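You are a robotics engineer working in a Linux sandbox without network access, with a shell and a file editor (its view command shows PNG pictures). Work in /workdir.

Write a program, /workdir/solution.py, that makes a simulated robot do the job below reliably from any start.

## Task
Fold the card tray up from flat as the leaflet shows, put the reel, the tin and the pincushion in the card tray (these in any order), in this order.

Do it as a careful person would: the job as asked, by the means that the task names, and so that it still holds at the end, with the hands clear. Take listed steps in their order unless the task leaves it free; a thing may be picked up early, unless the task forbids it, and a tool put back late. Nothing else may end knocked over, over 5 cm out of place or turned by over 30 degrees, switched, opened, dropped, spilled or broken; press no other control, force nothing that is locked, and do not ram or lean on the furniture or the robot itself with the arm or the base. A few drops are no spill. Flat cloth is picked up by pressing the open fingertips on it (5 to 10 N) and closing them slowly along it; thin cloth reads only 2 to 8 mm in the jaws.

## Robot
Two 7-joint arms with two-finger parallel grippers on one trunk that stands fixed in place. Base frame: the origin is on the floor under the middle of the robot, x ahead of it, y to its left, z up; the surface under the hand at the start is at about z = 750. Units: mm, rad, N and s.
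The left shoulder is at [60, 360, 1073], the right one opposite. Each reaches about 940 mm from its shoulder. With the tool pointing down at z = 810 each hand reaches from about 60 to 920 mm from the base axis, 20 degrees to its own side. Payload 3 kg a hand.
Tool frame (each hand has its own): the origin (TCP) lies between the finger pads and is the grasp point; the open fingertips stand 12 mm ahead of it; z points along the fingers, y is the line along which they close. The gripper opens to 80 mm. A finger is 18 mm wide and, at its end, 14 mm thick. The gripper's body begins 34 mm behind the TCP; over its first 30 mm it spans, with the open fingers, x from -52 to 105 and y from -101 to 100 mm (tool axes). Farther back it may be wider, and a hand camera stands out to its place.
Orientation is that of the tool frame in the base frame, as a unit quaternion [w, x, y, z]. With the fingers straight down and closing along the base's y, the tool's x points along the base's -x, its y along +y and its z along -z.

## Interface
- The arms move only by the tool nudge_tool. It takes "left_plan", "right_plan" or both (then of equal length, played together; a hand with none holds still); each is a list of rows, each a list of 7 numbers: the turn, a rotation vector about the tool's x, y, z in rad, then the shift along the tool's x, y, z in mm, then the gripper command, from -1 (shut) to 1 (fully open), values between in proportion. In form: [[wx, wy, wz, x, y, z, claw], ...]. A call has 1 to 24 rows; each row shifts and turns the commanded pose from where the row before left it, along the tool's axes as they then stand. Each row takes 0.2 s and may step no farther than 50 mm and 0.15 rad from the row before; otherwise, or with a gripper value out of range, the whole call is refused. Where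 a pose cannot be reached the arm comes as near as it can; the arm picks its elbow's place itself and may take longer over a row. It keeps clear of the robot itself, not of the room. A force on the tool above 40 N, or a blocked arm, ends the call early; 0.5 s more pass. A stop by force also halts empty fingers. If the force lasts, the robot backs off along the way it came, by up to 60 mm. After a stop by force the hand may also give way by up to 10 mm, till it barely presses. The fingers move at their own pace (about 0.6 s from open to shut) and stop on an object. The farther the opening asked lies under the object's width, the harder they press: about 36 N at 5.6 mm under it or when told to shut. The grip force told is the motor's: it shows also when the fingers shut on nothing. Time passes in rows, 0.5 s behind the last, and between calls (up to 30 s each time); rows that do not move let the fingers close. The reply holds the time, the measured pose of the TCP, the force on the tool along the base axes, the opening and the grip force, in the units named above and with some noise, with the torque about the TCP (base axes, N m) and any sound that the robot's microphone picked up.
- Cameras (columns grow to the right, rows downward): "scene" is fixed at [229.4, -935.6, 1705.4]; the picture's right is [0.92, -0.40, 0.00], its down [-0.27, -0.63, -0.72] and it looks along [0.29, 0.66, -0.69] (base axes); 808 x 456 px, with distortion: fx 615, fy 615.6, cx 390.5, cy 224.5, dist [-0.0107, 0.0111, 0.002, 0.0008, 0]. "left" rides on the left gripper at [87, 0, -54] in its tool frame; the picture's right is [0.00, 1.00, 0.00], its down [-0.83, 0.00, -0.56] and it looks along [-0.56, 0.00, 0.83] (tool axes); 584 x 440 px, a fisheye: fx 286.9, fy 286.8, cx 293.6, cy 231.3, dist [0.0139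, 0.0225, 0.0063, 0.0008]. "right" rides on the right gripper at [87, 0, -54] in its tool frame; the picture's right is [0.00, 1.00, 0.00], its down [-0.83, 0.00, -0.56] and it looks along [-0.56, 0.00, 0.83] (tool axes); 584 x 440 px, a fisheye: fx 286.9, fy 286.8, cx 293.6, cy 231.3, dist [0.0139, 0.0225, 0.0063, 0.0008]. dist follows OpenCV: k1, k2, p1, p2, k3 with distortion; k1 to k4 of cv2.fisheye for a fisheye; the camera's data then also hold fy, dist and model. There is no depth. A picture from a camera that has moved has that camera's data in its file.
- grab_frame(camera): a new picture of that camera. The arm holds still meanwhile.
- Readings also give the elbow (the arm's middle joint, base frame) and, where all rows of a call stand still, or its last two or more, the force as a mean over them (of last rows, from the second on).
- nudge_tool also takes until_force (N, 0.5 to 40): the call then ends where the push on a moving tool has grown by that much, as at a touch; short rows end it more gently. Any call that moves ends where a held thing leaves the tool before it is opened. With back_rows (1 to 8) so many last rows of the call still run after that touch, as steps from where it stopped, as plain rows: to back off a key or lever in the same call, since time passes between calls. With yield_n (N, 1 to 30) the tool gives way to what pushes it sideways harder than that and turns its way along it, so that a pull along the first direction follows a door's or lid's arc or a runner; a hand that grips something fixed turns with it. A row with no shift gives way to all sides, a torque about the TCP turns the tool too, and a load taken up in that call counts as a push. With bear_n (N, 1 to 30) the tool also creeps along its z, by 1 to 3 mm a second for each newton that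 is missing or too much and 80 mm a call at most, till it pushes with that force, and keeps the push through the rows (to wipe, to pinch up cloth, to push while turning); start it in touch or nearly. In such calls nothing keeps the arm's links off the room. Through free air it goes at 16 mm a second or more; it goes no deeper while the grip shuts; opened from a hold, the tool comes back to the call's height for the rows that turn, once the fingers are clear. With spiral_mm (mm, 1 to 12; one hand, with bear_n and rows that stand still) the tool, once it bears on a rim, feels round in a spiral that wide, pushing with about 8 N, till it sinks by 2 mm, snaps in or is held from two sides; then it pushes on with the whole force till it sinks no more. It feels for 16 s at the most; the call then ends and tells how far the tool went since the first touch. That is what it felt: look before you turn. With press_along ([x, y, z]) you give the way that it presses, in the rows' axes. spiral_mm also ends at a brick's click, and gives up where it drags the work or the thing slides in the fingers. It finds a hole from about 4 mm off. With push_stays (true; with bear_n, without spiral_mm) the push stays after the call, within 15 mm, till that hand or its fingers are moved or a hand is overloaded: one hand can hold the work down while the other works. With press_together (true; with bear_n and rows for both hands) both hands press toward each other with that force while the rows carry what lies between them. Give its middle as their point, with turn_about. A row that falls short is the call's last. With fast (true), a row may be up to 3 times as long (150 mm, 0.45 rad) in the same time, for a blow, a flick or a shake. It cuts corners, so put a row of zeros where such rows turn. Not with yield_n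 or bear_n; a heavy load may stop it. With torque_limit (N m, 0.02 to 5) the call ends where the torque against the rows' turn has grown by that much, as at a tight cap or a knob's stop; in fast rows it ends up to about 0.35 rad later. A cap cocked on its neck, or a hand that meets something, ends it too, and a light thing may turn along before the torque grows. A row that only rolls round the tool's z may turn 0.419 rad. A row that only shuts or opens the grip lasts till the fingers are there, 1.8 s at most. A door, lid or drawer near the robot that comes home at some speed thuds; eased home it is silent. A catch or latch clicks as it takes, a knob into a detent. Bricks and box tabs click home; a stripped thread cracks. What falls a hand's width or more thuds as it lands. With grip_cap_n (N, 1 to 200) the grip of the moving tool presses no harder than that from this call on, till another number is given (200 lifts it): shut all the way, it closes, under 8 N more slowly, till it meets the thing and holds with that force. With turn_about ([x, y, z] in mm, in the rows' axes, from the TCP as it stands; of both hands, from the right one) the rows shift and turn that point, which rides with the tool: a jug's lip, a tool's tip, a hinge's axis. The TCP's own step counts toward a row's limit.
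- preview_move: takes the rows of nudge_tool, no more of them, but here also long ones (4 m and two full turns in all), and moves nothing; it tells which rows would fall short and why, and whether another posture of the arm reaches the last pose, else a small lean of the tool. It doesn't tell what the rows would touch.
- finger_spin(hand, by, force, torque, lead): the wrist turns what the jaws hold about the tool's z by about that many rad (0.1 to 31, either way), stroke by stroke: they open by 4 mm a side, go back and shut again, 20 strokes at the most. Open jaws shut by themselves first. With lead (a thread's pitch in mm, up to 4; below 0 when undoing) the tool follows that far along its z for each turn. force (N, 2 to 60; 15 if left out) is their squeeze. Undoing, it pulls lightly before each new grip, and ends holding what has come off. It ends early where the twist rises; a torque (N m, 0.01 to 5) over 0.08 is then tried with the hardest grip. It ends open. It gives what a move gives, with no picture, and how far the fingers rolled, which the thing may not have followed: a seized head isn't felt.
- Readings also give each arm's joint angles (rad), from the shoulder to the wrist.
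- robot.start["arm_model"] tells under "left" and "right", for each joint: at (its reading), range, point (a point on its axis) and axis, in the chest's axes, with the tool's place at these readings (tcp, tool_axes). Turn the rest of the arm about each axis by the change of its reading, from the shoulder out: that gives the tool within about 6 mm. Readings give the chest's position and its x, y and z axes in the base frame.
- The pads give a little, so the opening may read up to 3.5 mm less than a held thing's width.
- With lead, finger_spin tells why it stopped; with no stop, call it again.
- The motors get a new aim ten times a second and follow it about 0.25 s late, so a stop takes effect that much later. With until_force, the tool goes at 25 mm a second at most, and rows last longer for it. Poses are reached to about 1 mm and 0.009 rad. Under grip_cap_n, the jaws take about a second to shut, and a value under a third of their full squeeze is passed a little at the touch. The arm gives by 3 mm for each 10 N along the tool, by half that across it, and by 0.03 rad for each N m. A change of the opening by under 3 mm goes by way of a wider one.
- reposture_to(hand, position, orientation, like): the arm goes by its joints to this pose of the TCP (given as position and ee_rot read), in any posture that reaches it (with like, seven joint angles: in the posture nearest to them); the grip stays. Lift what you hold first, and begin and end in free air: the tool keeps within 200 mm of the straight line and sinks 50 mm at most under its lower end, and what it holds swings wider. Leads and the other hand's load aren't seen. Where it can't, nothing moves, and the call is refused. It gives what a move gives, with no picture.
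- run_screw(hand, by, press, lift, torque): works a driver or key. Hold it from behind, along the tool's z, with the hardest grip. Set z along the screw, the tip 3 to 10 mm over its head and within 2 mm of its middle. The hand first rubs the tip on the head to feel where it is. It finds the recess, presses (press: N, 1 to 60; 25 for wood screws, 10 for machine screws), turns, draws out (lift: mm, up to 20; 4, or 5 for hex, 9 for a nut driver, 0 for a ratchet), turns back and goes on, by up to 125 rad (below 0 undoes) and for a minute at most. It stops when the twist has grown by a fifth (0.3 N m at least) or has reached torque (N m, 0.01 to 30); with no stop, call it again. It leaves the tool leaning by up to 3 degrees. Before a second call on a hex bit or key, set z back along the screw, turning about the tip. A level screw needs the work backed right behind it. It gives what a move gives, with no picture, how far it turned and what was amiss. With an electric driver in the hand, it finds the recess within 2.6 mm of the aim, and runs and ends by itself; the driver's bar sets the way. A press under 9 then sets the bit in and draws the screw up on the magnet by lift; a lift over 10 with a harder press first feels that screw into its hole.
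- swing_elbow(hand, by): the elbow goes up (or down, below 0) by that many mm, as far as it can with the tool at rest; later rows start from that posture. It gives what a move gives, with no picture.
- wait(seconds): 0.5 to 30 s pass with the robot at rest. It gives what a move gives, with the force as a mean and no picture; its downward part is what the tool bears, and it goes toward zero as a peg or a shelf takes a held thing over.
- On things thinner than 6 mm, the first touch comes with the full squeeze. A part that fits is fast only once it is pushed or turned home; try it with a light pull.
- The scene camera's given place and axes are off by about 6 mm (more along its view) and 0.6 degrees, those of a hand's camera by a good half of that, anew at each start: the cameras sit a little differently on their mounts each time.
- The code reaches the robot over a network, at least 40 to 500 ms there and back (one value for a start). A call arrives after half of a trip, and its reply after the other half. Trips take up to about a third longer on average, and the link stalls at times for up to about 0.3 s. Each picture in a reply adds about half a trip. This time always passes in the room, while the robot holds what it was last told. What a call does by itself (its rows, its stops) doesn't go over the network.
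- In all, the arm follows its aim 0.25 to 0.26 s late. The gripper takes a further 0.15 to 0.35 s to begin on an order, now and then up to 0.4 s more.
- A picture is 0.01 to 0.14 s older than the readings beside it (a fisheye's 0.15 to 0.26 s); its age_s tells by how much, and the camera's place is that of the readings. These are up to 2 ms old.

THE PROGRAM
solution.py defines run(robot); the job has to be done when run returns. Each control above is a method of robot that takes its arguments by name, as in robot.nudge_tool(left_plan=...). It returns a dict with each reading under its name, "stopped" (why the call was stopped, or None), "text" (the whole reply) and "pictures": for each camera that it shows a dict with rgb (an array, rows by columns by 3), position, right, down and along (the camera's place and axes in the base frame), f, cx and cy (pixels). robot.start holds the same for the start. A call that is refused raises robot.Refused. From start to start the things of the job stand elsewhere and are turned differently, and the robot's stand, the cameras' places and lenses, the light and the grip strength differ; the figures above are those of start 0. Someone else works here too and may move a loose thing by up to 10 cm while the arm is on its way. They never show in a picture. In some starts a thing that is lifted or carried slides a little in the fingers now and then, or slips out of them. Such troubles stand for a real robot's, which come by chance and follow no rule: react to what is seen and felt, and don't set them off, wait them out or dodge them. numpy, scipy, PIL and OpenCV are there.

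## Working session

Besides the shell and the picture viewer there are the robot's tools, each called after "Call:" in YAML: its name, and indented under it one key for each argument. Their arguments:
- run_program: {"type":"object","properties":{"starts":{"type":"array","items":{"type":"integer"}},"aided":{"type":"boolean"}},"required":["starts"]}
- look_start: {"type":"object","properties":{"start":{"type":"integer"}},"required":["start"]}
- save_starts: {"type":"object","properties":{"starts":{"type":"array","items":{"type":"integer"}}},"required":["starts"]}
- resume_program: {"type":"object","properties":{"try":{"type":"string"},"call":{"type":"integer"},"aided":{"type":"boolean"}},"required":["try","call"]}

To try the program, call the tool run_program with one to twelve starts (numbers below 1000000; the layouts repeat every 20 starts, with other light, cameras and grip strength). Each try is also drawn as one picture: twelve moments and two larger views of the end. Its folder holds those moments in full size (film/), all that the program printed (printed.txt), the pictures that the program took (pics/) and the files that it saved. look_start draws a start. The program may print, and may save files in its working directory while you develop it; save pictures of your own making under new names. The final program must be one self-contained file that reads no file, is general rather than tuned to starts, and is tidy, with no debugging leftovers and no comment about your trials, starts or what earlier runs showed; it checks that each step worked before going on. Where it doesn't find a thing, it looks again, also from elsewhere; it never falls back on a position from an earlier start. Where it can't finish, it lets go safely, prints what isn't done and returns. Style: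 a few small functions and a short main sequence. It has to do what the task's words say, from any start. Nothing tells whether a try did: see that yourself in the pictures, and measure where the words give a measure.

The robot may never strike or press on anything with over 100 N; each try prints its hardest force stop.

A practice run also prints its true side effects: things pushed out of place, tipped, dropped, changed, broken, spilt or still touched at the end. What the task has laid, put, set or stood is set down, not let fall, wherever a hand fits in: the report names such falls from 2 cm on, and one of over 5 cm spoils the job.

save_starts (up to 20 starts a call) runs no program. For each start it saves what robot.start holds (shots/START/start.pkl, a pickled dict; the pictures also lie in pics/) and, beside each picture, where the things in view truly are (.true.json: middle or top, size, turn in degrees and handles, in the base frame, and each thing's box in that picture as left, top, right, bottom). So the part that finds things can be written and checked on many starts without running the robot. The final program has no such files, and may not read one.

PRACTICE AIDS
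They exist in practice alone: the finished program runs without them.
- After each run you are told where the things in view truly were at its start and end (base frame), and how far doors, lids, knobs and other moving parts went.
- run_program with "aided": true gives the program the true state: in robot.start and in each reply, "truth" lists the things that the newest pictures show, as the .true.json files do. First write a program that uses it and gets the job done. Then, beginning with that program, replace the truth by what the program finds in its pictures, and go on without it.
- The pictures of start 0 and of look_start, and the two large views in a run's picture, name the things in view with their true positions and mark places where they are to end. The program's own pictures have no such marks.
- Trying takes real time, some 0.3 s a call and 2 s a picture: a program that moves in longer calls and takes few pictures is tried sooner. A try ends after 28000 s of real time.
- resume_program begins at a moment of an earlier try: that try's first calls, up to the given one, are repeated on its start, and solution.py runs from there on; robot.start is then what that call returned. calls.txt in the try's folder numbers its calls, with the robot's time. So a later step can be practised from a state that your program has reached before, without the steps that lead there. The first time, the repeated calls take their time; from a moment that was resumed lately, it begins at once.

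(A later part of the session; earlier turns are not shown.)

View /workdir/runs/081_start14/film.png

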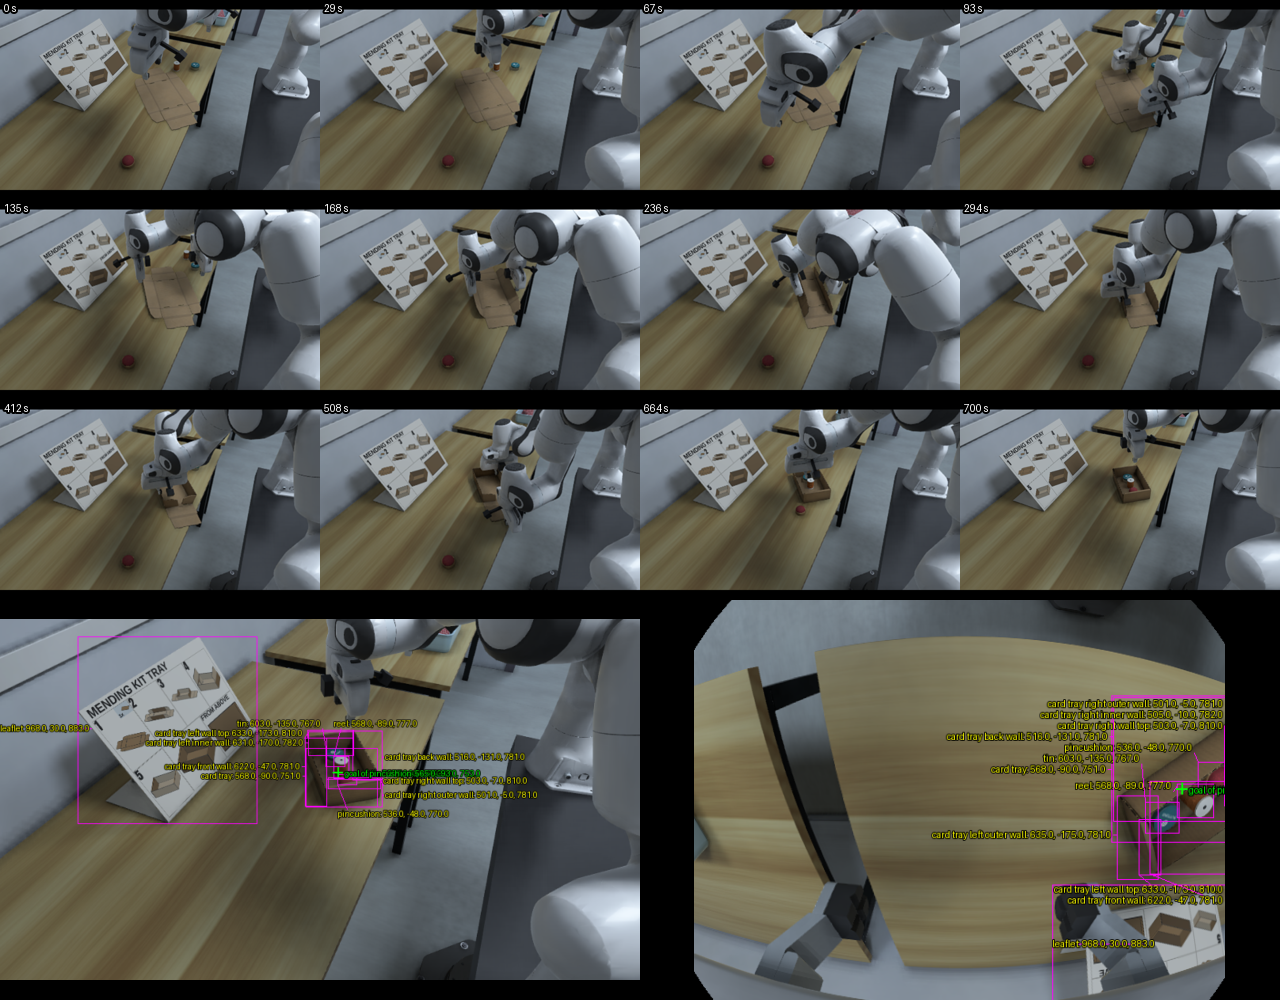

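Call:
run_program:
  starts: [20,21,22,23,24,27,28,29]

```text
start 20: the program ran to its end; ended at 632 s after 347 calls; force stops 0; side effects: none; picture: runs/082_start20/film.png
truly, at the start (base frame, mm): card tray middle [562.0, -28.0, 751.0], turned 78.0 degrees; reel middle [586.0, -403.0, 774.0], turned -109.0 degrees; card tray inside top [558.0, -27.0, 753.0], turned 78.0 degrees; tin middle [503.0, -370.0, 764.0], turned 116.0 degrees; pincushion middle [598.0, 286.0, 767.0], turned 129.0 degrees; card tray right back ear middle [497.0, 123.0, 751.0], turned to 0.0 degrees (shut 90.0, open 0.0); card tray right inner wall middle [603.0, 169.0, 751.0], turned to 0.0 degrees (shut 90.0, open 0.0); card tray right wall top middle [597.0, 138.0, 751.0], turned to 0.0 degrees (shut 90.0, open 0.0); card tray right outer wall middle [590.0, 107.0, 751.0], turned to 0.0 degrees (shut 90.0, open 0.0); card tray back wall middle [468.0, -9.0, 751.0], turned to 0.0 degrees (shut 90.0, open 0.0); card tray right front ear middle [682.0, 85.0, 751.0], turned to 0.0 degrees (shut 90.0, open 0.0); card tray left inner wall middle [521.0, -226.0, 751.0], turned to 0.0 degrees (shut 90.0, open 0.0); card tray front wall middle [656.0, -47.0, 751.0], turned to 0.0 degrees (shut 90.0, open 0.0); card tray left wall top middle [528.0, -194.0, 751.0], turned to 0.0 degrees (shut 90.0, open 0.0); card tray left front ear middle [627.0, -179.0, 751.0], turned to 0.0 degrees (shut 90.0, open 0.0); card tray left outer wall middle [534.0, -163.0, 751.0], turned to 0.0 degrees (shut 90.0, open 0.0)
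truly, at the end (base frame, mm): card tray middle [524.0, -47.0, 751.0], turned 126.0 degrees; reel middle [522.0, -45.0, 777.0], turned -114.0 degrees; card tray inside top [521.0, -50.0, 753.0], turned 126.0 degrees; tin middle [555.0, -91.0, 767.0], turned 111.0 degrees; pincushion middle [493.0, -4.0, 770.0], turned 124.0 degrees; card tray left wall top middle [585.0, -133.0, 810.0], turned to 79.4 degrees (shut 90.0, open 0.0); card tray right wall top middle [463.0, 38.0, 810.0], turned to 79.4 degrees (shut 90.0, open 0.0); card tray back wall middle [470.0, -86.0, 781.0], turned to 89.9 degrees (shut 90.0, open 0.0); card tray front wall middle [580.0, -7.0, 781.0], turned to 84.4 degrees (shut 90.0, open 0.0); card tray left inner wall middle [583.0, -130.0, 782.0], turned to 99.8 degrees (shut 90.0, open 0.0); card tray right inner wall middle [465.0, 35.0, 782.0], turned to 99.8 degrees (shut 90.0, open 0.0); card tray left outer wall middle [587.0, -136.0, 781.0], turned to 89.6 degrees (shut 90.0, open 0.0); card tray right outer wall middle [461.0, 41.0, 781.0], turned to 89.6 degrees (shut 90.0, open 0.0); card tray right front ear middle [495.0, 61.0, 782.0], turned to 89.5 degrees (shut 90.0, open 0.0); card tray left back ear middle [555.0, -154.0, 779.0], turned to 89.6 degrees (shut 90.0, open 0.0); leaflet middle [916.0, -178.0, 883.0], turned -94.0 degrees
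truly, parts that move: card tray right back ear turns from 90 (shut) to 0 (open) degrees: 0 at the start, -7.5 to 168.4 on the way, 89.6 at the end; card tray right inner wall turns from 90 (shut) to 0 (open) degrees: 0 at the start, 0 to 129.4 on the way, 99.8 at the end; card tray right wall top turns from 90 (shut) to 0 (open) degrees: 0 at the start, 0 to 80.7 on the way, 79.4 at the end; card tray right outer wall turns from 90 (shut) to 0 (open) degrees: 0 at the start, 0 to 90.5 on the way, 89.6 at the end; card tray back wall turns from 90 (shut) to 0 (open) degrees: 0 at the start, 0 to 140.7 on the way, 89.9 at the end; card tray right front ear turns from 90 (shut) to 0 (open) degrees: 0 at the start, -5.4 to 152.2 on the way, 89.5 at the end; card tray left inner wall turns from 90 (shut) to 0 (open) degrees: 0 at the start, 0 to 137.4 on the way, 99.8 at the end; card tray front wall turns from 90 (shut) to 0 (open) degrees: 0 at the start, 0 to 139.4 on the way, 84.4 at the end
put_in: the reel is not in the jaws
The tray is folded and the three things are in it.

start 21: the program ran to its end; ended at 1009 s after 608 calls; force stops 0; side effects: kit reel on the floor; picture: runs/082_start21/film.png
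truly, at the start (base frame, mm): card tray middle [509.0, 111.0, 751.0], turned -93.0 degrees; reel middle [375.0, -224.0, 774.0], turned 104.0 degrees; card tray inside top [513.0, 111.0, 753.0], turned -93.0 degrees; tin middle [366.0, -105.0, 764.0], turned 49.0 degrees; pincushion middle [448.0, 476.0, 767.0], turned -147.0 degrees; card tray left outer wall middle [516.0, 248.0, 751.0], turned to 0.0 degrees (shut 90.0, open 0.0); card tray left wall top middle [518.0, 281.0, 751.0], turned to 0.0 degrees (shut 90.0, open 0.0); card tray left inner wall middle [519.0, 312.0, 751.0], turned to 0.0 degrees (shut 90.0, open 0.0); card tray left front ear middle [422.0, 250.0, 751.0], turned to 0.0 degrees (shut 90.0, open 0.0); card tray right inner wall middle [498.0, -90.0, 751.0], turned to 0.0 degrees (shut 90.0, open 0.0); card tray right wall top middle [500.0, -59.0, 751.0], turned to 0.0 degrees (shut 90.0, open 0.0); card tray left back ear middle [610.0, 240.0, 751.0], turned to 0.0 degrees (shut 90.0, open 0.0); card tray right outer wall middle [501.0, -26.0, 751.0], turned to 0.0 degrees (shut 90.0, open 0.0); card tray right front ear middle [407.0, -19.0, 751.0], turned to 0.0 degrees (shut 90.0, open 0.0); card tray front wall middle [413.0, 116.0, 751.0], turned to 0.0 degrees (shut 90.0, open 0.0); card tray right back ear middle [596.0, -29.0, 751.0], turned to 0.0 degrees (shut 90.0, open 0.0)
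truly, at the end (base frame, mm): card tray middle [491.0, -102.0, 751.0], turned -49.0 degrees; reel middle [160.0, -220.0, 17.0], turned -92.0 degrees; card tray inside top [494.0, -100.0, 753.0], turned -49.0 degrees; tin middle [529.0, -147.0, 767.0], turned 55.0 degrees; pincushion middle [457.0, -64.0, 770.0], turned -146.0 degrees; card tray left wall top middle [422.0, -23.0, 810.0], turned to 81.8 degrees (shut 90.0, open 0.0); card tray front wall middle [441.0, -146.0, 781.0], turned to 89.4 degrees (shut 90.0, open 0.0); card tray right wall top middle [560.0, -182.0, 810.0], turned to 79.6 degrees (shut 90.0, open 0.0); card tray left inner wall middle [425.0, -26.0, 782.0], turned to 97.4 degrees (shut 90.0, open 0.0); card tray left outer wall middle [420.0, -20.0, 781.0], turned to 89.6 degrees (shut 90.0, open 0.0); card tray right inner wall middle [558.0, -179.0, 782.0], turned to 99.6 degrees (shut 90.0, open 0.0); card tray right outer wall middle [562.0, -184.0, 781.0], turned to 89.6 degrees (shut 90.0, open 0.0)
truly, parts that move: card tray left outer wall turns from 90 (shut) to 0 (open) degrees: 0 at the start, 0 to 90.6 on the way, 89.6 at the end; card tray left wall top turns from 90 (shut) to 0 (open) degrees: 0 at the start, 0 to 83.1 on the way, 81.8 at the end; card tray left inner wall turns from 90 (shut) to 0 (open) degrees: 0 at the start, 0 to 136.9 on the way, 97.4 at the end; card tray left front ear turns from 90 (shut) to 0 (open) degrees: 0 at the start, -7.6 to 164.7 on the way, 89.6 at the end; card tray right inner wall turns from 90 (shut) to 0 (open) degrees: 0 at the start, 0 to 136.8 on the way, 99.6 at the end; card tray right wall top turns from 90 (shut) to 0 (open) degrees: 0 at the start, 0 to 81.3 on the way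, 79.6 at the end; card tray left back ear turns from 90 (shut) to 0 (open) degrees: 0 at the start, -2.6 to 154.9 on the way, 89.5 at the end; card tray right outer wall turns from 90 (shut) to 0 (open) degrees: 0 at the start, -0.1 to 90.5 on the way, 89.6 at the end
put_in: stopped in row 13 (right hand): the held thing left the tool; the commanded pose is now the measured one
put_in: the reel is not found
put_in: the reel is not found
put_in: the reel is not found
put_in: the reel is not found
put_in: the reel is not found
put_in: the reel is not found
put_in: the reel is not found
put_in: the reel is not found
put_in: the reel is not found
put_in: the reel is not found
put_in: the reel is not found
Not done: the reel is not in the tray

start 22: the program ran to its end; ended at 680 s after 379 calls; force stops 2, the hardest at 40 N; side effects: none; picture: runs/082_start22/film.png
truly, at the start (base frame, mm): card tray middle [552.0, 45.0, 751.0], turned 119.0 degrees; reel middle [758.0, -112.0, 774.0], turned -118.0 degrees; card tray inside top [548.0, 43.0, 753.0], turned 119.0 degrees; tin middle [570.0, -260.0, 764.0], turned 20.0 degrees; pincushion middle [668.0, 288.0, 767.0], turned -130.0 degrees; card tray right front ear middle [568.0, 208.0, 751.0], turned to 0.0 degrees (shut 90.0, open 0.0); card tray right outer wall middle [485.0, 165.0, 751.0], turned to 0.0 degrees (shut 90.0, open 0.0); card tray right wall top middle [469.0, 193.0, 751.0], turned to 0.0 degrees (shut 90.0, open 0.0); card tray right inner wall middle [453.0, 221.0, 751.0], turned to 0.0 degrees (shut 90.0, open 0.0); card tray left back ear middle [535.0, -119.0, 751.0], turned to 0.0 degrees (shut 90.0, open 0.0); card tray front wall middle [635.0, 91.0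, 751.0], turned to 0.0 degrees (shut 90.0, open 0.0); card tray right back ear middle [404.0, 116.0, 751.0], turned to 0.0 degrees (shut 90.0, open 0.0); card tray left inner wall middle [650.0, -131.0, 751.0], turned to 0.0 degrees (shut 90.0, open 0.0); card tray left wall top middle [635.0, -104.0, 751.0], turned to 0.0 degrees (shut 90.0, open 0.0); card tray left outer wall middle [619.0, -75.0, 751.0], turned to 0.0 degrees (shut 90.0, open 0.0); card tray back wall middle [468.0, -2.0, 751.0], turned to 0.0 degrees (shut 90.0, open 0.0)
truly, at the end (base frame, mm): card tray middle [541.0, -82.0, 751.0], turned 128.0 degrees; reel middle [540.0, -80.0, 777.0], turned -119.0 degrees; card tray inside top [538.0, -84.0, 753.0], turned 128.0 degrees; tin middle [572.0, -126.0, 767.0], turned 18.0 degrees; pincushion middle [503.0, -43.0, 770.0], turned -132.0 degrees; card tray left wall top middle [606.0, -165.0, 810.0], turned to 81.3 degrees (shut 90.0, open 0.0); card tray right wall top middle [476.0, 1.0, 810.0], turned to 81.1 degrees (shut 90.0, open 0.0); card tray back wall middle [489.0, -123.0, 781.0], turned to 89.5 degrees (shut 90.0, open 0.0); card tray front wall middle [595.0, -40.0, 781.0], turned to 86.9 degrees (shut 90.0, open 0.0); card tray left inner wall middle [604.0, -162.0, 782.0], turned to 97.9 degrees (shut 90.0, open 0.0); card tray right inner wall middle [479.0, -2.0, 782.0], turned to 98.2 degrees (shut 90.0, open 0.0); card tray left outer wall middle [608.0, -167.0, 781.0], turned to 89.6 degrees (shut 90.0, open 0.0); card tray right outer wall middle [474.0, 4.0, 781.0], turned to 89.6 degrees (shut 90.0, open 0.0); card tray right back ear middle [447.0, -22.0, 780.0], turned to 89.6 degrees (shut 90.0, open 0.0)
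truly, parts that move: card tray right front ear turns from 90 (shut) to 0 (open) degrees: 0 at the start, -3.6 to 154.8 on the way, 89.6 at the end; card tray right outer wall turns from 90 (shut) to 0 (open) degrees: 0 at the start, 0 to 90.5 on the way, 89.6 at the end; card tray right wall top turns from 90 (shut) to 0 (open) degrees: 0 at the start, 0 to 82.4 on the way, 81.1 at the end; card tray right inner wall turns from 90 (shut) to 0 (open) degrees: 0 at the start, 0 to 128.4 on the way, 98.2 at the end; card tray left back ear turns from 90 (shut) to 0 (open) degrees: 0 at the start, -6.3 to 160 on the way, 89.6 at the end; card tray front wall turns from 90 (shut) to 0 (open) degrees: 0 at the start, 0 to 138.2 on the way, 86.9 at the end; card tray right back ear turns from 90 (shut) to 0 (open) degrees: 0 at the start, -6.3 to 163.3 on the way, 89.6 at the end; card tray left inner wall turns from 90 (shut) to 0 (open) degrees: 0 at the start, 0 to 138.4 on the way, 97.9 at the end
The tray is folded and the three things are in it.

start 23: the program ran to its end; ended at 742 s after 372 calls; force stops 0; side effects: none; picture: runs/082_start23/film.png
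truly, at the start (base frame, mm): card tray middle [687.0, -63.0, 751.0], turned -82.0 degrees; reel middle [704.0, -436.0, 774.0], turned 13.0 degrees; card tray inside top [691.0, -63.0, 753.0], turned -82.0 degrees; tin middle [818.0, -465.0, 764.0], turned 81.0 degrees; pincushion middle [811.0, 167.0, 767.0], turned -2.0 degrees; card tray left front ear middle [575.0, 57.0, 751.0], turned to 0.0 degrees (shut 90.0, open 0.0); card tray left inner wall middle [659.0, 136.0, 751.0], turned to 0.0 degrees (shut 90.0, open 0.0); card tray left wall top middle [663.0, 105.0, 751.0], turned to 0.0 degrees (shut 90.0, open 0.0); card tray left outer wall middle [668.0, 73.0, 751.0], turned to 0.0 degrees (shut 90.0, open 0.0); card tray left back ear middle [761.0, 83.0, 751.0], turned to 0.0 degrees (shut 90.0, open 0.0); card tray front wall middle [592.0, -77.0, 751.0], turned to 0.0 degrees (shut 90.0, open 0.0); card tray right front ear middle [612.0, -210.0, 751.0], turned to 0.0 degrees (shut 90.0, open 0.0); card tray back wall middle [781.0, -50.0, 751.0], turned to 0.0 degrees (shut 90.0, open 0.0); card tray right inner wall middle [714.0, -263.0, 751.0], turned to 0.0 degrees (shut 90.0, open 0.0); card tray right wall top middle [710.0, -232.0, 751.0], turned to 0.0 degrees (shut 90.0, open 0.0); card tray right outer wall middle [705.0, -200.0, 751.0], turned to 0.0 degrees (shut 90.0, open 0.0)
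truly, at the end (base frame, mm): card tray middle [659.0, 111.0, 751.0], turned -127.0 degrees; reel middle [660.0, 115.0, 777.0], turned 16.0 degrees; card tray inside top [663.0, 109.0, 753.0], turned -127.0 degrees; tin middle [623.0, 70.0, 767.0], turned 84.0 degrees; pincushion middle [690.0, 157.0, 770.0], turned -1.0 degrees; card tray left wall top middle [722.0, 196.0, 810.0], turned to 83.3 degrees (shut 90.0, open 0.0); card tray right wall top middle [597.0, 27.0, 810.0], turned to 79.7 degrees (shut 90.0, open 0.0); card tray front wall middle [606.0, 151.0, 781.0], turned to 89.5 degrees (shut 90.0, open 0.0); card tray back wall middle [714.0, 70.0, 781.0], turned to 85.7 degrees (shut 90.0, open 0.0); card tray left inner wall middle [720.0, 193.0, 782.0], turned to 96.0 degrees (shut 90.0, open 0.0); card tray right inner wall middle [599.0, 30.0, 782.0], turned to 99.5 degrees (shut 90.0, open 0.0); card tray left outer wall middle [724.0, 198.0, 781.0], turned to 89.5 degrees (shut 90.0, open 0.0); card tray right outer wall middle [595.0, 24.0, 781.0], turned to 89.6 degrees (shut 90.0, open 0.0); card tray left back ear middle [753.0, 173.0, 781.0], turned to 89.5 degrees (shut 90.0, open 0.0); card tray left front ear middle [692.0, 218.0, 780.0], turned to 89.6 degrees (shut 90.0, open 0.0); card tray right front ear middle [567.0, 49.0, 780.0], turned to 89.6 degrees (shut 90.0, open 0.0)
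truly, parts that move: card tray left front ear turns from 90 (shut) to 0 (open) degrees: 0 at the start, -5.5 to 157.1 on the way, 89.6 at the end; card tray left inner wall turns from 90 (shut) to 0 (open) degrees: 0 at the start, 0 to 136.4 on the way, 96 at the end; card tray left wall top turns from 90 (shut) to 0 (open) degrees: 0 at the start, 0 to 84.3 on the way, 83.3 at the end; card tray left outer wall turns from 90 (shut) to 0 (open) degrees: 0 at the start, -0.1 to 90.6 on the way, 89.5 at the end; card tray left back ear turns from 90 (shut) to 0 (open) degrees: 0 at the start, -6 to 162.2 on the way, 89.5 at the end; card tray front wall turns from 90 (shut) to 0 (open) degrees: 0 at the start, 0 to 139.7 on the way, 89.5 at the end; card tray right front ear turns from 90 (shut) to 0 (open) degrees: 0 at the start, -5.5 to 159.8 on the way, 89.6 at the end; card tray back wall turns from 90 (shut) to 0 (open) degrees: 0 at the start, 0 to 139.7 on the way, 85.7 at the end
set_aside: something is in the way of the fingers
The tray is folded and the three things are in it.

start 24: the program ran to its end; ended at 649 s after 357 calls; force stops 2, the hardest at 40 N; side effects: none; picture: runs/082_start24/film.png
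truly, at the start (base frame, mm): card tray middle [566.0, 66.0, 751.0], turned -110.0 degrees; reel middle [490.0, -282.0, 774.0], turned -94.0 degrees; card tray inside top [570.0, 64.0, 753.0], turned -110.0 degrees; tin middle [575.0, -265.0, 764.0], turned 119.0 degrees; pincushion middle [663.0, 372.0, 767.0], turned -89.0 degrees; card tray left inner wall middle [635.0, 255.0, 751.0], turned to 0.0 degrees (shut 90.0, open 0.0); card tray left wall top middle [624.0, 225.0, 751.0], turned to 0.0 degrees (shut 90.0, open 0.0); card tray left outer wall middle [613.0, 195.0, 751.0], turned to 0.0 degrees (shut 90.0, open 0.0); card tray left front ear middle [523.0, 224.0, 751.0], turned to 0.0 degrees (shut 90.0, open 0.0); card tray left back ear middle [701.0, 160.0, 751.0], turned to 0.0 degrees (shut 90.0, open 0.0); card tray front wall middle [476.0, 98.0, 751.0], turned to 0.0 degrees (shut 90.0, open 0.0); card tray right back ear middle [609.0, -93.0, 751.0], turned to 0.0 degrees (shut 90.0, open 0.0); card tray right inner wall middle [498.0, -124.0, 751.0], turned to 0.0 degrees (shut 90.0, open 0.0); card tray back wall middle [656.0, 33.0, 751.0], turned to 0.0 degrees (shut 90.0, open 0.0); card tray right wall top middle [509.0, -94.0, 751.0], turned to 0.0 degrees (shut 90.0, open 0.0); leaflet middle [861.0, -19.0, 883.0], turned -96.0 degrees
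truly, at the end (base frame, mm): card tray middle [538.0, 50.0, 751.0], turned -126.0 degrees; reel middle [539.0, 53.0, 777.0], turned -89.0 degrees; card tray inside top [541.0, 47.0, 753.0], turned -126.0 degrees; tin middle [506.0, 8.0, 767.0], turned 123.0 degrees; pincushion middle [573.0, 88.0, 770.0], turned -85.0 degrees; card tray right wall top middle [476.0, -36.0, 810.0], turned to 80.1 degrees (shut 90.0, open 0.0); card tray left wall top middle [599.0, 135.0, 810.0], turned to 87.6 degrees (shut 90.0, open 0.0); card tray back wall middle [594.0, 9.0, 781.0], turned to 85.3 degrees (shut 90.0, open 0.0); card tray front wall middle [484.0, 89.0, 781.0], turned to 89.4 degrees (shut 90.0, open 0.0); card tray right inner wall middle [478.0, -33.0, 782.0], turned to 99.1 degrees (shut 90.0, open 0.0); card tray right outer wall middle [474.0, -38.0, 781.0], turned to 89.6 degrees (shut 90.0, open 0.0); card tray right back ear middle [508.0, -58.0, 782.0], turned to 89.5 degrees (shut 90.0, open 0.0); card tray left inner wall middle [597.0, 132.0, 781.0], turned to 91.7 degrees (shut 90.0, open 0.0); card tray right front ear middle [446.0, -14.0, 780.0], turned to 89.6 degrees (shut 90.0, open 0.0); card tray left outer wall middle [601.0, 138.0, 781.0], turned to 89.5 degrees (shut 90.0, open 0.0); card tray left back ear middle [631.0, 112.0, 782.0], turned to 89.5 degrees (shut 90.0, open 0.0)
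truly, parts that move: card tray left inner wall turns from 90 (shut) to 0 (open) degrees: 0 at the start, 0 to 137.8 on the way, 91.7 at the end; card tray left wall top turns from 90 (shut) to 0 (open) degrees: 0 at the start, 0 to 89.8 on the way, 87.6 at the end; card tray left outer wall turns from 90 (shut) to 0 (open) degrees: 0 at the start, -0.1 to 90.5 on the way, 89.5 at the end; card tray left front ear turns from 90 (shut) to 0 (open) degrees: 0 at the start, -6.3 to 157.5 on the way, 89.6 at the end; card tray left back ear turns from 90 (shut) to 0 (open) degrees: 0 at the start, -9.4 to 163.2 on the way, 89.5 at the end; card tray front wall turns from 90 (shut) to 0 (open) degrees: 0 at the start, 0 to 140 on the way, 89.4 at the end; card tray right back ear turns from 90 (shut) to 0 (open) degrees: 0 at the start, -9.4 to 155.6 on the way, 89.5 at the end; card tray right inner wall turns from 90 (shut) to 0 (open) degrees: 0 at the start, 0 to 134.3 on the way, 99.1 at the end
The tray is folded and the three things are in it.

start 27: the program ran to its end; ended at 725 s after 367 calls; force stops 0; side effects: none; picture: runs/082_start27/film.png
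truly, at the start (base frame, mm): card tray middle [617.0, 1.0, 751.0], turned -73.0 degrees; reel middle [569.0, -274.0, 774.0], turned 73.0 degrees; card tray inside top [621.0, 2.0, 753.0], turned -73.0 degrees; tin middle [674.0, -262.0, 764.0], turned -61.0 degrees; pincushion middle [740.0, 398.0, 767.0], turned -103.0 degrees; card tray left wall top middle [566.0, 164.0, 751.0], turned to 0.0 degrees (shut 90.0, open 0.0); card tray left inner wall middle [557.0, 194.0, 751.0], turned to 0.0 degrees (shut 90.0, open 0.0); card tray left outer wall middle [576.0, 133.0, 751.0], turned to 0.0 degrees (shut 90.0, open 0.0); card tray left front ear middle [487.0, 102.0, 751.0], turned to 0.0 degrees (shut 90.0, open 0.0); card tray left back ear middle [667.0, 158.0, 751.0], turned to 0.0 degrees (shut 90.0, open 0.0); card tray right front ear middle [567.0, -155.0, 751.0], turned to 0.0 degrees (shut 90.0, open 0.0); card tray front wall middle [525.0, -27.0, 751.0], turned to 0.0 degrees (shut 90.0, open 0.0); card tray right inner wall middle [677.0, -191.0, 751.0], turned to 0.0 degrees (shut 90.0, open 0.0); card tray right wall top middle [667.0, -161.0, 751.0], turned to 0.0 degrees (shut 90.0, open 0.0); card tray right outer wall middle [658.0, -130.0, 751.0], turned to 0.0 degrees (shut 90.0, open 0.0); card tray back wall middle [708.0, 30.0, 751.0], turned to 0.0 degrees (shut 90.0, open 0.0)
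truly, at the end (base frame, mm): card tray middle [608.0, -92.0, 751.0], turned -54.0 degrees; reel middle [608.0, -94.0, 777.0], turned 69.0 degrees; card tray inside top [612.0, -90.0, 753.0], turned -54.0 degrees; tin middle [644.0, -141.0, 767.0], turned -64.0 degrees; pincushion middle [574.0, -51.0, 770.0], turned -106.0 degrees; card tray left wall top middle [546.0, -7.0, 810.0], turned to 80.1 degrees (shut 90.0, open 0.0); card tray right wall top middle [671.0, -177.0, 810.0], turned to 79.4 degrees (shut 90.0, open 0.0); card tray front wall middle [554.0, -132.0, 781.0], turned to 89.4 degrees (shut 90.0, open 0.0); card tray back wall middle [664.0, -51.0, 781.0], turned to 84.8 degrees (shut 90.0, open 0.0); card tray left inner wall middle [548.0, -10.0, 782.0], turned to 99.1 degrees (shut 90.0, open 0.0); card tray right inner wall middle [668.0, -174.0, 782.0], turned to 99.8 degrees (shut 90.0, open 0.0); card tray left outer wall middle [544.0, -5.0, 781.0], turned to 89.6 degrees (shut 90.0, open 0.0); card tray right outer wall middle [673.0, -180.0, 781.0], turned to 89.6 degrees (shut 90.0, open 0.0); card tray left back ear middle [578.0, 16.0, 782.0], turned to 89.5 degrees (shut 90.0, open 0.0); card tray left front ear middle [516.0, -29.0, 780.0], turned to 89.6 degrees (shut 90.0, open 0.0); card tray right front ear middle [641.0, -199.0, 780.0], turned to 89.6 degrees (shut 90.0, open 0.0)
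truly, parts that move: card tray left wall top turns from 90 (shut) to 0 (open) degrees: 0 at the start, 0 to 81.3 on the way, 80.1 at the end; card tray left inner wall turns from 90 (shut) to 0 (open) degrees: 0 at the start, 0 to 131.3 on the way, 99.1 at the end; card tray left outer wall turns from 90 (shut) to 0 (open) degrees: 0 at the start, 0 to 90.5 on the way, 89.6 at the end; card tray left front ear turns from 90 (shut) to 0 (open) degrees: 0 at the start, -4.6 to 164.8 on the way, 89.6 at the end; card tray left back ear turns from 90 (shut) to 0 (open) degrees: 0 at the start, -6.2 to 155.2 on the way, 89.5 at the end; card tray right front ear turns from 90 (shut) to 0 (open) degrees: 0 at the start, -4.6 to 159 on the way, 89.6 at the end; card tray front wall turns from 90 (shut) to 0 (open) degrees: 0 at the start, 0 to 139 on the way, 89.4 at the end; card tray right inner wall turns from 90 (shut) to 0 (open) degrees: 0 at the start, 0 to 138.4 on the way, 99.8 at the end
The tray is folded and the three things are in it.

start 28: the program ran to its end; ended at 710 s after 355 calls; force stops 0; side effects: none; picture: runs/082_start28/film.png
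truly, at the start (base frame, mm): card tray middle [538.0, 32.0, 751.0], turned 98.0 degrees; reel middle [718.0, -235.0, 774.0], turned -169.0 degrees; card tray inside top [534.0, 31.0, 753.0], turned 98.0 degrees; tin middle [520.0, -336.0, 764.0], turned 74.0 degrees; pincushion middle [670.0, 355.0, 767.0], turned -161.0 degrees; card tray right inner wall middle [509.0, 231.0, 751.0], turned to 0.0 degrees (shut 90.0, open 0.0); card tray right wall top middle [513.0, 200.0, 751.0], turned to 0.0 degrees (shut 90.0, open 0.0); card tray right front ear middle [612.0, 179.0, 751.0], turned to 0.0 degrees (shut 90.0, open 0.0); card tray right outer wall middle [518.0, 168.0, 751.0], turned to 0.0 degrees (shut 90.0, open 0.0); card tray left inner wall middle [567.0, -168.0, 751.0], turned to 0.0 degrees (shut 90.0, open 0.0); card tray right back ear middle [425.0, 151.0, 751.0], turned to 0.0 degrees (shut 90.0, open 0.0); card tray left wall top middle [563.0, -136.0, 751.0], turned to 0.0 degrees (shut 90.0, open 0.0); card tray left outer wall middle [558.0, -104.0, 751.0], turned to 0.0 degrees (shut 90.0, open 0.0); card tray left front ear middle [651.0, -88.0, 751.0], turned to 0.0 degrees (shut 90.0, open 0.0); card tray front wall middle [633.0, 46.0, 751.0], turned to 0.0 degrees (shut 90.0, open 0.0); card tray left back ear middle [464.0, -115.0, 751.0], turned to 0.0 degrees (shut 90.0, open 0.0)
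truly, at the end (base frame, mm): card tray middle [568.0, -108.0, 751.0], turned 130.0 degrees; reel middle [567.0, -107.0, 777.0], turned -169.0 degrees; card tray inside top [565.0, -111.0, 753.0], turned 130.0 degrees; tin middle [604.0, -151.0, 767.0], turned 74.0 degrees; pincushion middle [530.0, -70.0, 770.0], turned -162.0 degrees; card tray left wall top middle [636.0, -189.0, 810.0], turned to 86.5 degrees (shut 90.0, open 0.0); card tray right wall top middle [501.0, -28.0, 810.0], turned to 84.3 degrees (shut 90.0, open 0.0); card tray back wall middle [517.0, -151.0, 781.0], turned to 89.6 degrees (shut 90.0, open 0.0); card tray front wall middle [621.0, -64.0, 781.0], turned to 85.8 degrees (shut 90.0, open 0.0); card tray left inner wall middle [633.0, -186.0, 781.0], turned to 92.8 degrees (shut 90.0, open 0.0); card tray right inner wall middle [503.0, -30.0, 782.0], turned to 94.9 degrees (shut 90.0, open 0.0); card tray left outer wall middle [638.0, -192.0, 781.0], turned to 89.5 degrees (shut 90.0, open 0.0); card tray right outer wall middle [499.0, -25.0, 781.0], turned to 89.5 degrees (shut 90.0, open 0.0); leaflet middle [899.0, 44.0, 883.0], turned -103.0 degrees
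truly, parts that move: card tray right inner wall turns from 90 (shut) to 0 (open) degrees: 0 at the start, 0 to 136.8 on the way, 94.9 at the end; card tray right wall top turns from 90 (shut) to 0 (open) degrees: 0 at the start, 0 to 85.6 on the way, 84.3 at the end; card tray right front ear turns from 90 (shut) to 0 (open) degrees: 0 at the start, -5.1 to 155.5 on the way, 89.5 at the end; card tray right outer wall turns from 90 (shut) to 0 (open) degrees: 0 at the start, 0 to 90.5 on the way, 89.5 at the end; card tray left inner wall turns from 90 (shut) to 0 (open) degrees: 0 at the start, 0 to 137.8 on the way, 92.8 at the end; card tray right back ear turns from 90 (shut) to 0 (open) degrees: 0 at the start, -2.4 to 162.5 on the way, 89.6 at the end; card tray left wall top turns from 90 (shut) to 0 (open) degrees: 0 at the start, 0 to 88.1 on the way, 86.5 at the end; card tray left outer wall turns from 90 (shut) to 0 (open) degrees: 0 at the start, -0.1 to 90.6 on the way, 89.5 at the end
The tray is folded and the three things are in it.

start 29: the program ran to its end; ended at 655 s after 367 calls; force stops 1, the hardest at 40 N; side effects: none; picture: runs/082_start29/film.png
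truly, at the start (base frame, mm): card tray middle [656.0, -37.0, 751.0], turned -145.0 degrees; reel middle [653.0, -291.0, 774.0], turned -69.0 degrees; card tray inside top [658.0, -41.0, 753.0], turned -145.0 degrees; tin middle [573.0, -301.0, 764.0], turned -111.0 degrees; pincushion middle [568.0, 366.0, 767.0], turned 149.0 degrees; card tray right back ear middle [598.0, -192.0, 751.0], turned to 0.0 degrees (shut 90.0, open 0.0); card tray front wall middle [601.0, 41.0, 751.0], turned to 0.0 degrees (shut 90.0, open 0.0); card tray right front ear middle [491.0, -36.0, 751.0], turned to 0.0 degrees (shut 90.0, open 0.0); card tray right wall top middle [516.0, -134.0, 751.0], turned to 0.0 degrees (shut 90.0, open 0.0); card tray right inner wall middle [490.0, -152.0, 751.0], turned to 0.0 degrees (shut 90.0, open 0.0); card tray right outer wall middle [543.0, -116.0, 751.0], turned to 0.0 degrees (shut 90.0, open 0.0); card tray left front ear middle [713.0, 117.0, 751.0], turned to 0.0 degrees (shut 90.0, open 0.0); card tray back wall middle [710.0, -116.0, 751.0], turned to 0.0 degrees (shut 90.0, open 0.0); card tray left outer wall middle [769.0, 41.0, 751.0], turned to 0.0 degrees (shut 90.0, open 0.0); card tray left wall top middle [795.0, 59.0, 751.0], turned to 0.0 degrees (shut 90.0, open 0.0)
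truly, at the end (base frame, mm): card tray middle [611.0, 76.0, 751.0], turned -130.0 degrees; reel middle [611.0, 79.0, 777.0], turned -68.0 degrees; card tray inside top [614.0, 73.0, 753.0], turned -130.0 degrees; tin middle [571.0, 32.0, 767.0], turned -110.0 degrees; pincushion middle [645.0, 117.0, 770.0], turned 149.0 degrees; card tray left wall top middle [678.0, 156.0, 810.0], turned to 79.2 degrees (shut 90.0, open 0.0); card tray right wall top middle [543.0, -5.0, 810.0], turned to 80.9 degrees (shut 90.0, open 0.0); card tray front wall middle [559.0, 118.0, 781.0], turned to 89.5 degrees (shut 90.0, open 0.0); card tray back wall middle [664.0, 31.0, 781.0], turned to 84.6 degrees (shut 90.0, open 0.0); card tray left inner wall middle [676.0, 153.0, 782.0], turned to 100.0 degrees (shut 90.0, open 0.0); card tray right inner wall middle [545.0, -2.0, 782.0], turned to 98.3 degrees (shut 90.0, open 0.0); card tray left outer wall middle [680.0, 159.0, 781.0], turned to 89.6 degrees (shut 90.0, open 0.0); card tray right outer wall middle [541.0, -8.0, 781.0], turned to 89.6 degrees (shut 90.0, open 0.0); card tray left back ear middle [708.0, 131.0, 782.0], turned to 89.5 degrees (shut 90.0, open 0.0); card tray right back ear middle [573.0, -30.0, 782.0], turned to 89.5 degrees (shut 90.0, open 0.0); card tray left front ear middle [650.0, 180.0, 780.0], turned to 89.6 degrees (shut 90.0, open 0.0)
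truly, parts that move: card tray right back ear turns from 90 (shut) to 0 (open) degrees: 0 at the start, -6 to 153.3 on the way, 89.5 at the end; card tray front wall turns from 90 (shut) to 0 (open) degrees: 0 at the start, 0 to 136.8 on the way, 89.5 at the end; card tray right front ear turns from 90 (shut) to 0 (open) degrees: 0 at the start, -2.3 to 169.3 on the way, 89.6 at the end; card tray right wall top turns from 90 (shut) to 0 (open) degrees: 0 at the start, 0 to 82.2 on the way, 80.9 at the end; card tray right inner wall turns from 90 (shut) to 0 (open) degrees: 0 at the start, 0 to 130.9 on the way, 98.3 at the end; card tray right outer wall turns from 90 (shut) to 0 (open) degrees: 0 at the start, 0 to 90.5 on the way, 89.6 at the end; card tray left front ear turns from 90 (shut) to 0 (open) degrees: 0 at the start, -2.3 to 157.6 on the way, 89.6 at the end; card tray back wall turns from 90 (shut) to 0 (open) degrees: 0 at the start, 0 to 139.8 on the way, 84.6 at the end
The tray is folded and the three things are in it.
```

```bash
cd /workdir; d=runs/082_start21; n=$(grep -n "===== put_in \['reel'\]" $d/log.txt | head -1 | cut -d: -f1); sed -n "$n,+42p" $d/log.txt | sed -E "s/'//g; s/ +/ /g; s/ l p\[[^|]*\|//" | cut -c1-190; grep "===== set_aside" $d/log.txt | cut -c1-200; grep -h "TROUBLE" runs/082_start2[03]/log.txt
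```

```text
===== put_in [reel] t 633.3 {reel: array([ 420.2, -401. ]), tin: array([ 508.5, -354. ]), pincushion: array([450., 472.])}
328 travel<look l* p[ 265.7 -229.4 231.5] F[0.2 0.8 0.3] w29.6 g0 | r* p[ -0.4 0.1 200.2] F[-0.3 -0. -0.3] w79.6 g0 
329 reposture left [0.55, -0.19, -0.3, 2.53, -0.08, 0.79, 0.3] -> [0.26, -0.18, -0.01, 2.53, 0.0, 0.78, 0.25] err [ 0. -0.4 0. ] dt 1.6 
330 grab<look r* p[ -0.6 -0.2 199.7] F[ 0.4 -0.5 0.8] w79.6 g0 
331 LOOK right 
 FIT 15 [ 490.4 -102.3] 130.8 0.69 
 SHOWS reel False [ 420.2 -401. ] err None 
 SHOWS tin False [ 508.5 -354. ] err None 
 SHOWS pincushion False [450. 472.] err None 
332 travel<look r* p[-181.1 247.4 201.5] F[ 0.1 -0.8 1.1] w79.6 g0 
333 reposture right [0.32, -0.4, -0.48, 2.8, -0.27, 0.72, -2.2] -> [-0.08, -0.37, -0.03, 2.81, -0.01, 0.7, -2.38] err [0.4 0.4 0.2] dt 1.6 
334 grab<look r* p[-180.5 247.6 200.3] F[-0.6 0.5 0.5] w79.6 g0 
335 LOOK right 
 SHOWS reel True [ 418.8 -401.5] err None 
336 travel<pick_up r* p[-181.7 251.4 125.5] F[-0.7 -0.6 1. ] w63.8 g0 
337 grab<pick_up r* p[-181.7 251.4 125.4] F[ 0. -0.1 0.8] w63.8 g0 
338 LOOK right 
 SHOWS reel True [ 417.8 -400.5] err None 
339 pick_up<put_in r* p[-179.9 250.8 74.8] F[ 0.7 -0.1 0.4] w63.8 g0 
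340 lower<pick_up {until_force: 8} r* p[-179.5 250.5 33.4] F[-0.4 -0.3 0.8] w63.8 g0 
341 pick_up<put_in r* p[-179.5 250.5 33.5] F[ 0.3 0.2 -0.5] w33.6 g21 
342 pick_up<put_in r* p[-179.7 249.4 48. ] F[ 0.5 -0.6 1.4] w33.6 g21 
343 carry<put_in r* p[-69.4 96.4 111.9] F[ 0.1 -0.5 -0.1] w0.2 g17 [stopped in row 13 (right hand): the held thing left the tool; the commanded pose is now the measured one]
 TROUBLE stopped in row 13 (right hand): the held thing left the tool; the commanded pose is now the measured one
344 let_go_safely<fill_tray r* p[-70.6 97.5 112. ] F[ 0.6 0.1 -0.1] w0.2 g16 [heard: thud]
345 release<let_go l* p[ 264.8 -230.4 229.9] F[ 0.2 -0.1 0.1] w49.6 g0 | r* p[-69.5 97.8 112.1] F[0.3 0.7 0. ] w0.2 g17 
346 rise<let_go l* p[ 264.6 -230.6 229.8] F[-0.8 0.7 -0.4] w49.6 g0 | r* p[-70.2 97.4 169. ] F[ 0. -0.3 -0.1] w0.2 g17 
347 travel<look r* p[ 0.8 -0.1 198.7] F[0.2 0.2 0. ] w80.1 g0 
348 reposture right [0.24, 0.04, 0.3, 2.37, -0.02, 0.74, -0.16] -> [0.24, 0.04, 0.3, 2.37, -0.02, 0.74, -0.16] err [-0.2 0.4 -0.2] dt 1.4 
349 grab<look r* p[ 0.4 -0.1 199.8] F[-0.3 0.5 -0.2] w80.1 g0 
350 LOOK right 
 FIT 15 [ 490.3 -102.6] 131.2 0.7 
 SHOWS reel False [ 462.6 -219.4] err None 
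 SHOWS tin False [ 508.5 -354. ] err None 
 SHOWS pincushion False [450. 472.] err None 
351 travel<look r* p[-68.8 98.1 201.2] F[ 0.8 -0.3 0.5] w80.1 g0 
352 grab<look r* p[-68.6 97.9 201.1] F[-0.3 0.1 0. ] w80.1 g0 
353 LOOK right 
 SHOWS reel False [ 462.6 -219.4] err None 
354 travel<survey l* p[ 300.4 -207.5 439.4] F[-0.6 -0.1 -0.9] w80.1 g0 | r* p[-93.1 134.9 440. ] F[-0.8 0. -0.9] w80.1 g0 
355 grab<survey l* p[ 300.5 -207.3 439.6] F[0.6 0.1 0.4] w80.1 g0 | r p[-92.8 135.1 440. ] F[ 0.1 -0.3 -0.6] w80.1 g0 
356 LOOK left 
357 grab<survey r* p[-92.8 135.1 440. ] F[-0.1 -0. 0.4] w80.1 g0 
===== set_aside ['reel'] t 34.7 {'reel': array([ 380., -212.]), 'tin': array([369.5, -98.5]), 'pincushion': array([450., 472.])}
===== set_aside ['tin'] t 60.3 {'reel': array([ 420.2, -401. ]), 'tin': array([369.5, -98.5]), 'pincushion': array([450., 472.])}
   TROUBLE the reel is not in the jaws
   TROUBLE something is in the way of the fingers
```

```bash
cd /workdir && for f in runs/0[4-9]*/log.txt; do awk -v f=$f '/=====/{s=$2 $3} /^[0-9]+ (carry|pick_up|set_down)/ && /(left the tool|limit)/{print f, s, $0} /TROUBLE the (reel|tin|pincushion)|TROUBLE something/{print f,s,$0}' $f; done | sed -E "s/runs\///; s/\/log.txt//; s/'//g; s/ +/ /g; s/ [lr] p\[[^|]*\|//; s/\| [lr] p\[[^s]*\[s/[s/; s/; the commanded.*//" | cut -c1-200; echo; grep -c "^[0-9]* carry" runs/0[4-9]*/log.txt | awk -F: '{s+=$2} END{print s, "carries"}'
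```

```text
043_start0 put_in[pincushion] TROUBLE the pincushion is not in the jaws
046_start15 fold_ears[left] TROUBLE something is in the way of the fingers
046_start16 fold_ears[right] TROUBLE something is in the way of the fingers
046_start16 fold_ears[right] TROUBLE something is in the way of the fingers
046_start16 fold_ears[right] TROUBLE something is in the way of the fingers
046_start16 fold_ears[right] TROUBLE something is in the way of the fingers
046_start16 fold_ears[right] TROUBLE something is in the way of the fingers
048_start19 set_aside[pincushion] 64 pick_up<set_aside l* p[271.7 -87.9 46.1] F[0.3 0.5 0.7] w0.0 e611 [stopped in row 2 (left hand): the held thing left the tool
048_start19 set_aside[pincushion] 76 pick_up<set_aside l* p[266.6 -85.8 45.9] F[-1.2 0.9 10. ] w0.0 e610 [stopped in row 2 (left hand): the held thing left the tool
050_start12 set_aside[reel] TROUBLE the reel is not in the jaws
061_start19 set_aside[tin] TROUBLE something is in the way of the fingers
061_start19 set_aside[tin] TROUBLE something is in the way of the fingers
061_start3 set_aside[pincushion] 32 carry<set_aside l* p[ 233.5 -153.1 42.3] F[-0.1 -1.1 1.1] w0.0 g21 [stopped in row 3 (left hand): the force on the tool passed its limit at 40 N (the readings are f
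061_start3 set_aside[pincushion] TROUBLE the pincushion is not in the jaws
061_start3 crease_walls[] TROUBLE something is in the way of the fingers
062_start19 set_aside[tin] TROUBLE something is in the way of the fingers
066_start4 set_aside[reel] TROUBLE the reel is not in the jaws
066_start5 set_aside[tin] TROUBLE the tin is not in the jaws
081_start14 put_in[pincushion] 350 carry<put_in l* p[114.3 -46.6 101.4] F[-0.7 1.4 0.5] w0.0 g31 [stopped in row 20 (left hand): the held thing left the tool
081_start5 set_aside[pincushion] TROUBLE the pincushion is not in the jaws
082_start20 put_in[reel] TROUBLE the reel is not in the jaws
082_start21 put_in[reel] 343 carry<put_in r* p[-69.4 96.4 111.9] F[ 0.1 -0.5 -0.1] w0.2 g17 [stopped in row 13 (right hand): the held thing left the tool
082_start21 put_in[reel] TROUBLE the reel is not found
082_start21 put_in[reel] TROUBLE the reel is not found
082_start21 put_in[reel] TROUBLE the reel is not found
082_start21 put_in[reel] TROUBLE the reel is not found
082_start21 put_in[reel] TROUBLE the reel is not found
082_start21 put_in[reel] TROUBLE the reel is not found
082_start21 put_in[reel] TROUBLE the reel is not found
082_start21 put_in[reel] TROUBLE the reel is not found
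082_start21 put_in[reel] TROUBLE the reel is not found
082_start21 put_in[reel] TROUBLE the reel is not found
082_start21 put_in[reel] TROUBLE the reel is not found
082_start23 set_aside[pincushion] TROUBLE something is in the way of the fingers

171 carries
```

```bash
cd /workdir && python3 -c "
import cv2,numpy as np
d='runs/082_start21/'
ims=[cv2.imread(d+f'shot_{n}.png') for n in (338,350,358)]
cv2.imwrite('/tmp/v.png',np.hstack([cv2.resize(i,None,fx=.75,fy=.75) for i in ims]))"
```

```text
(no output)
```

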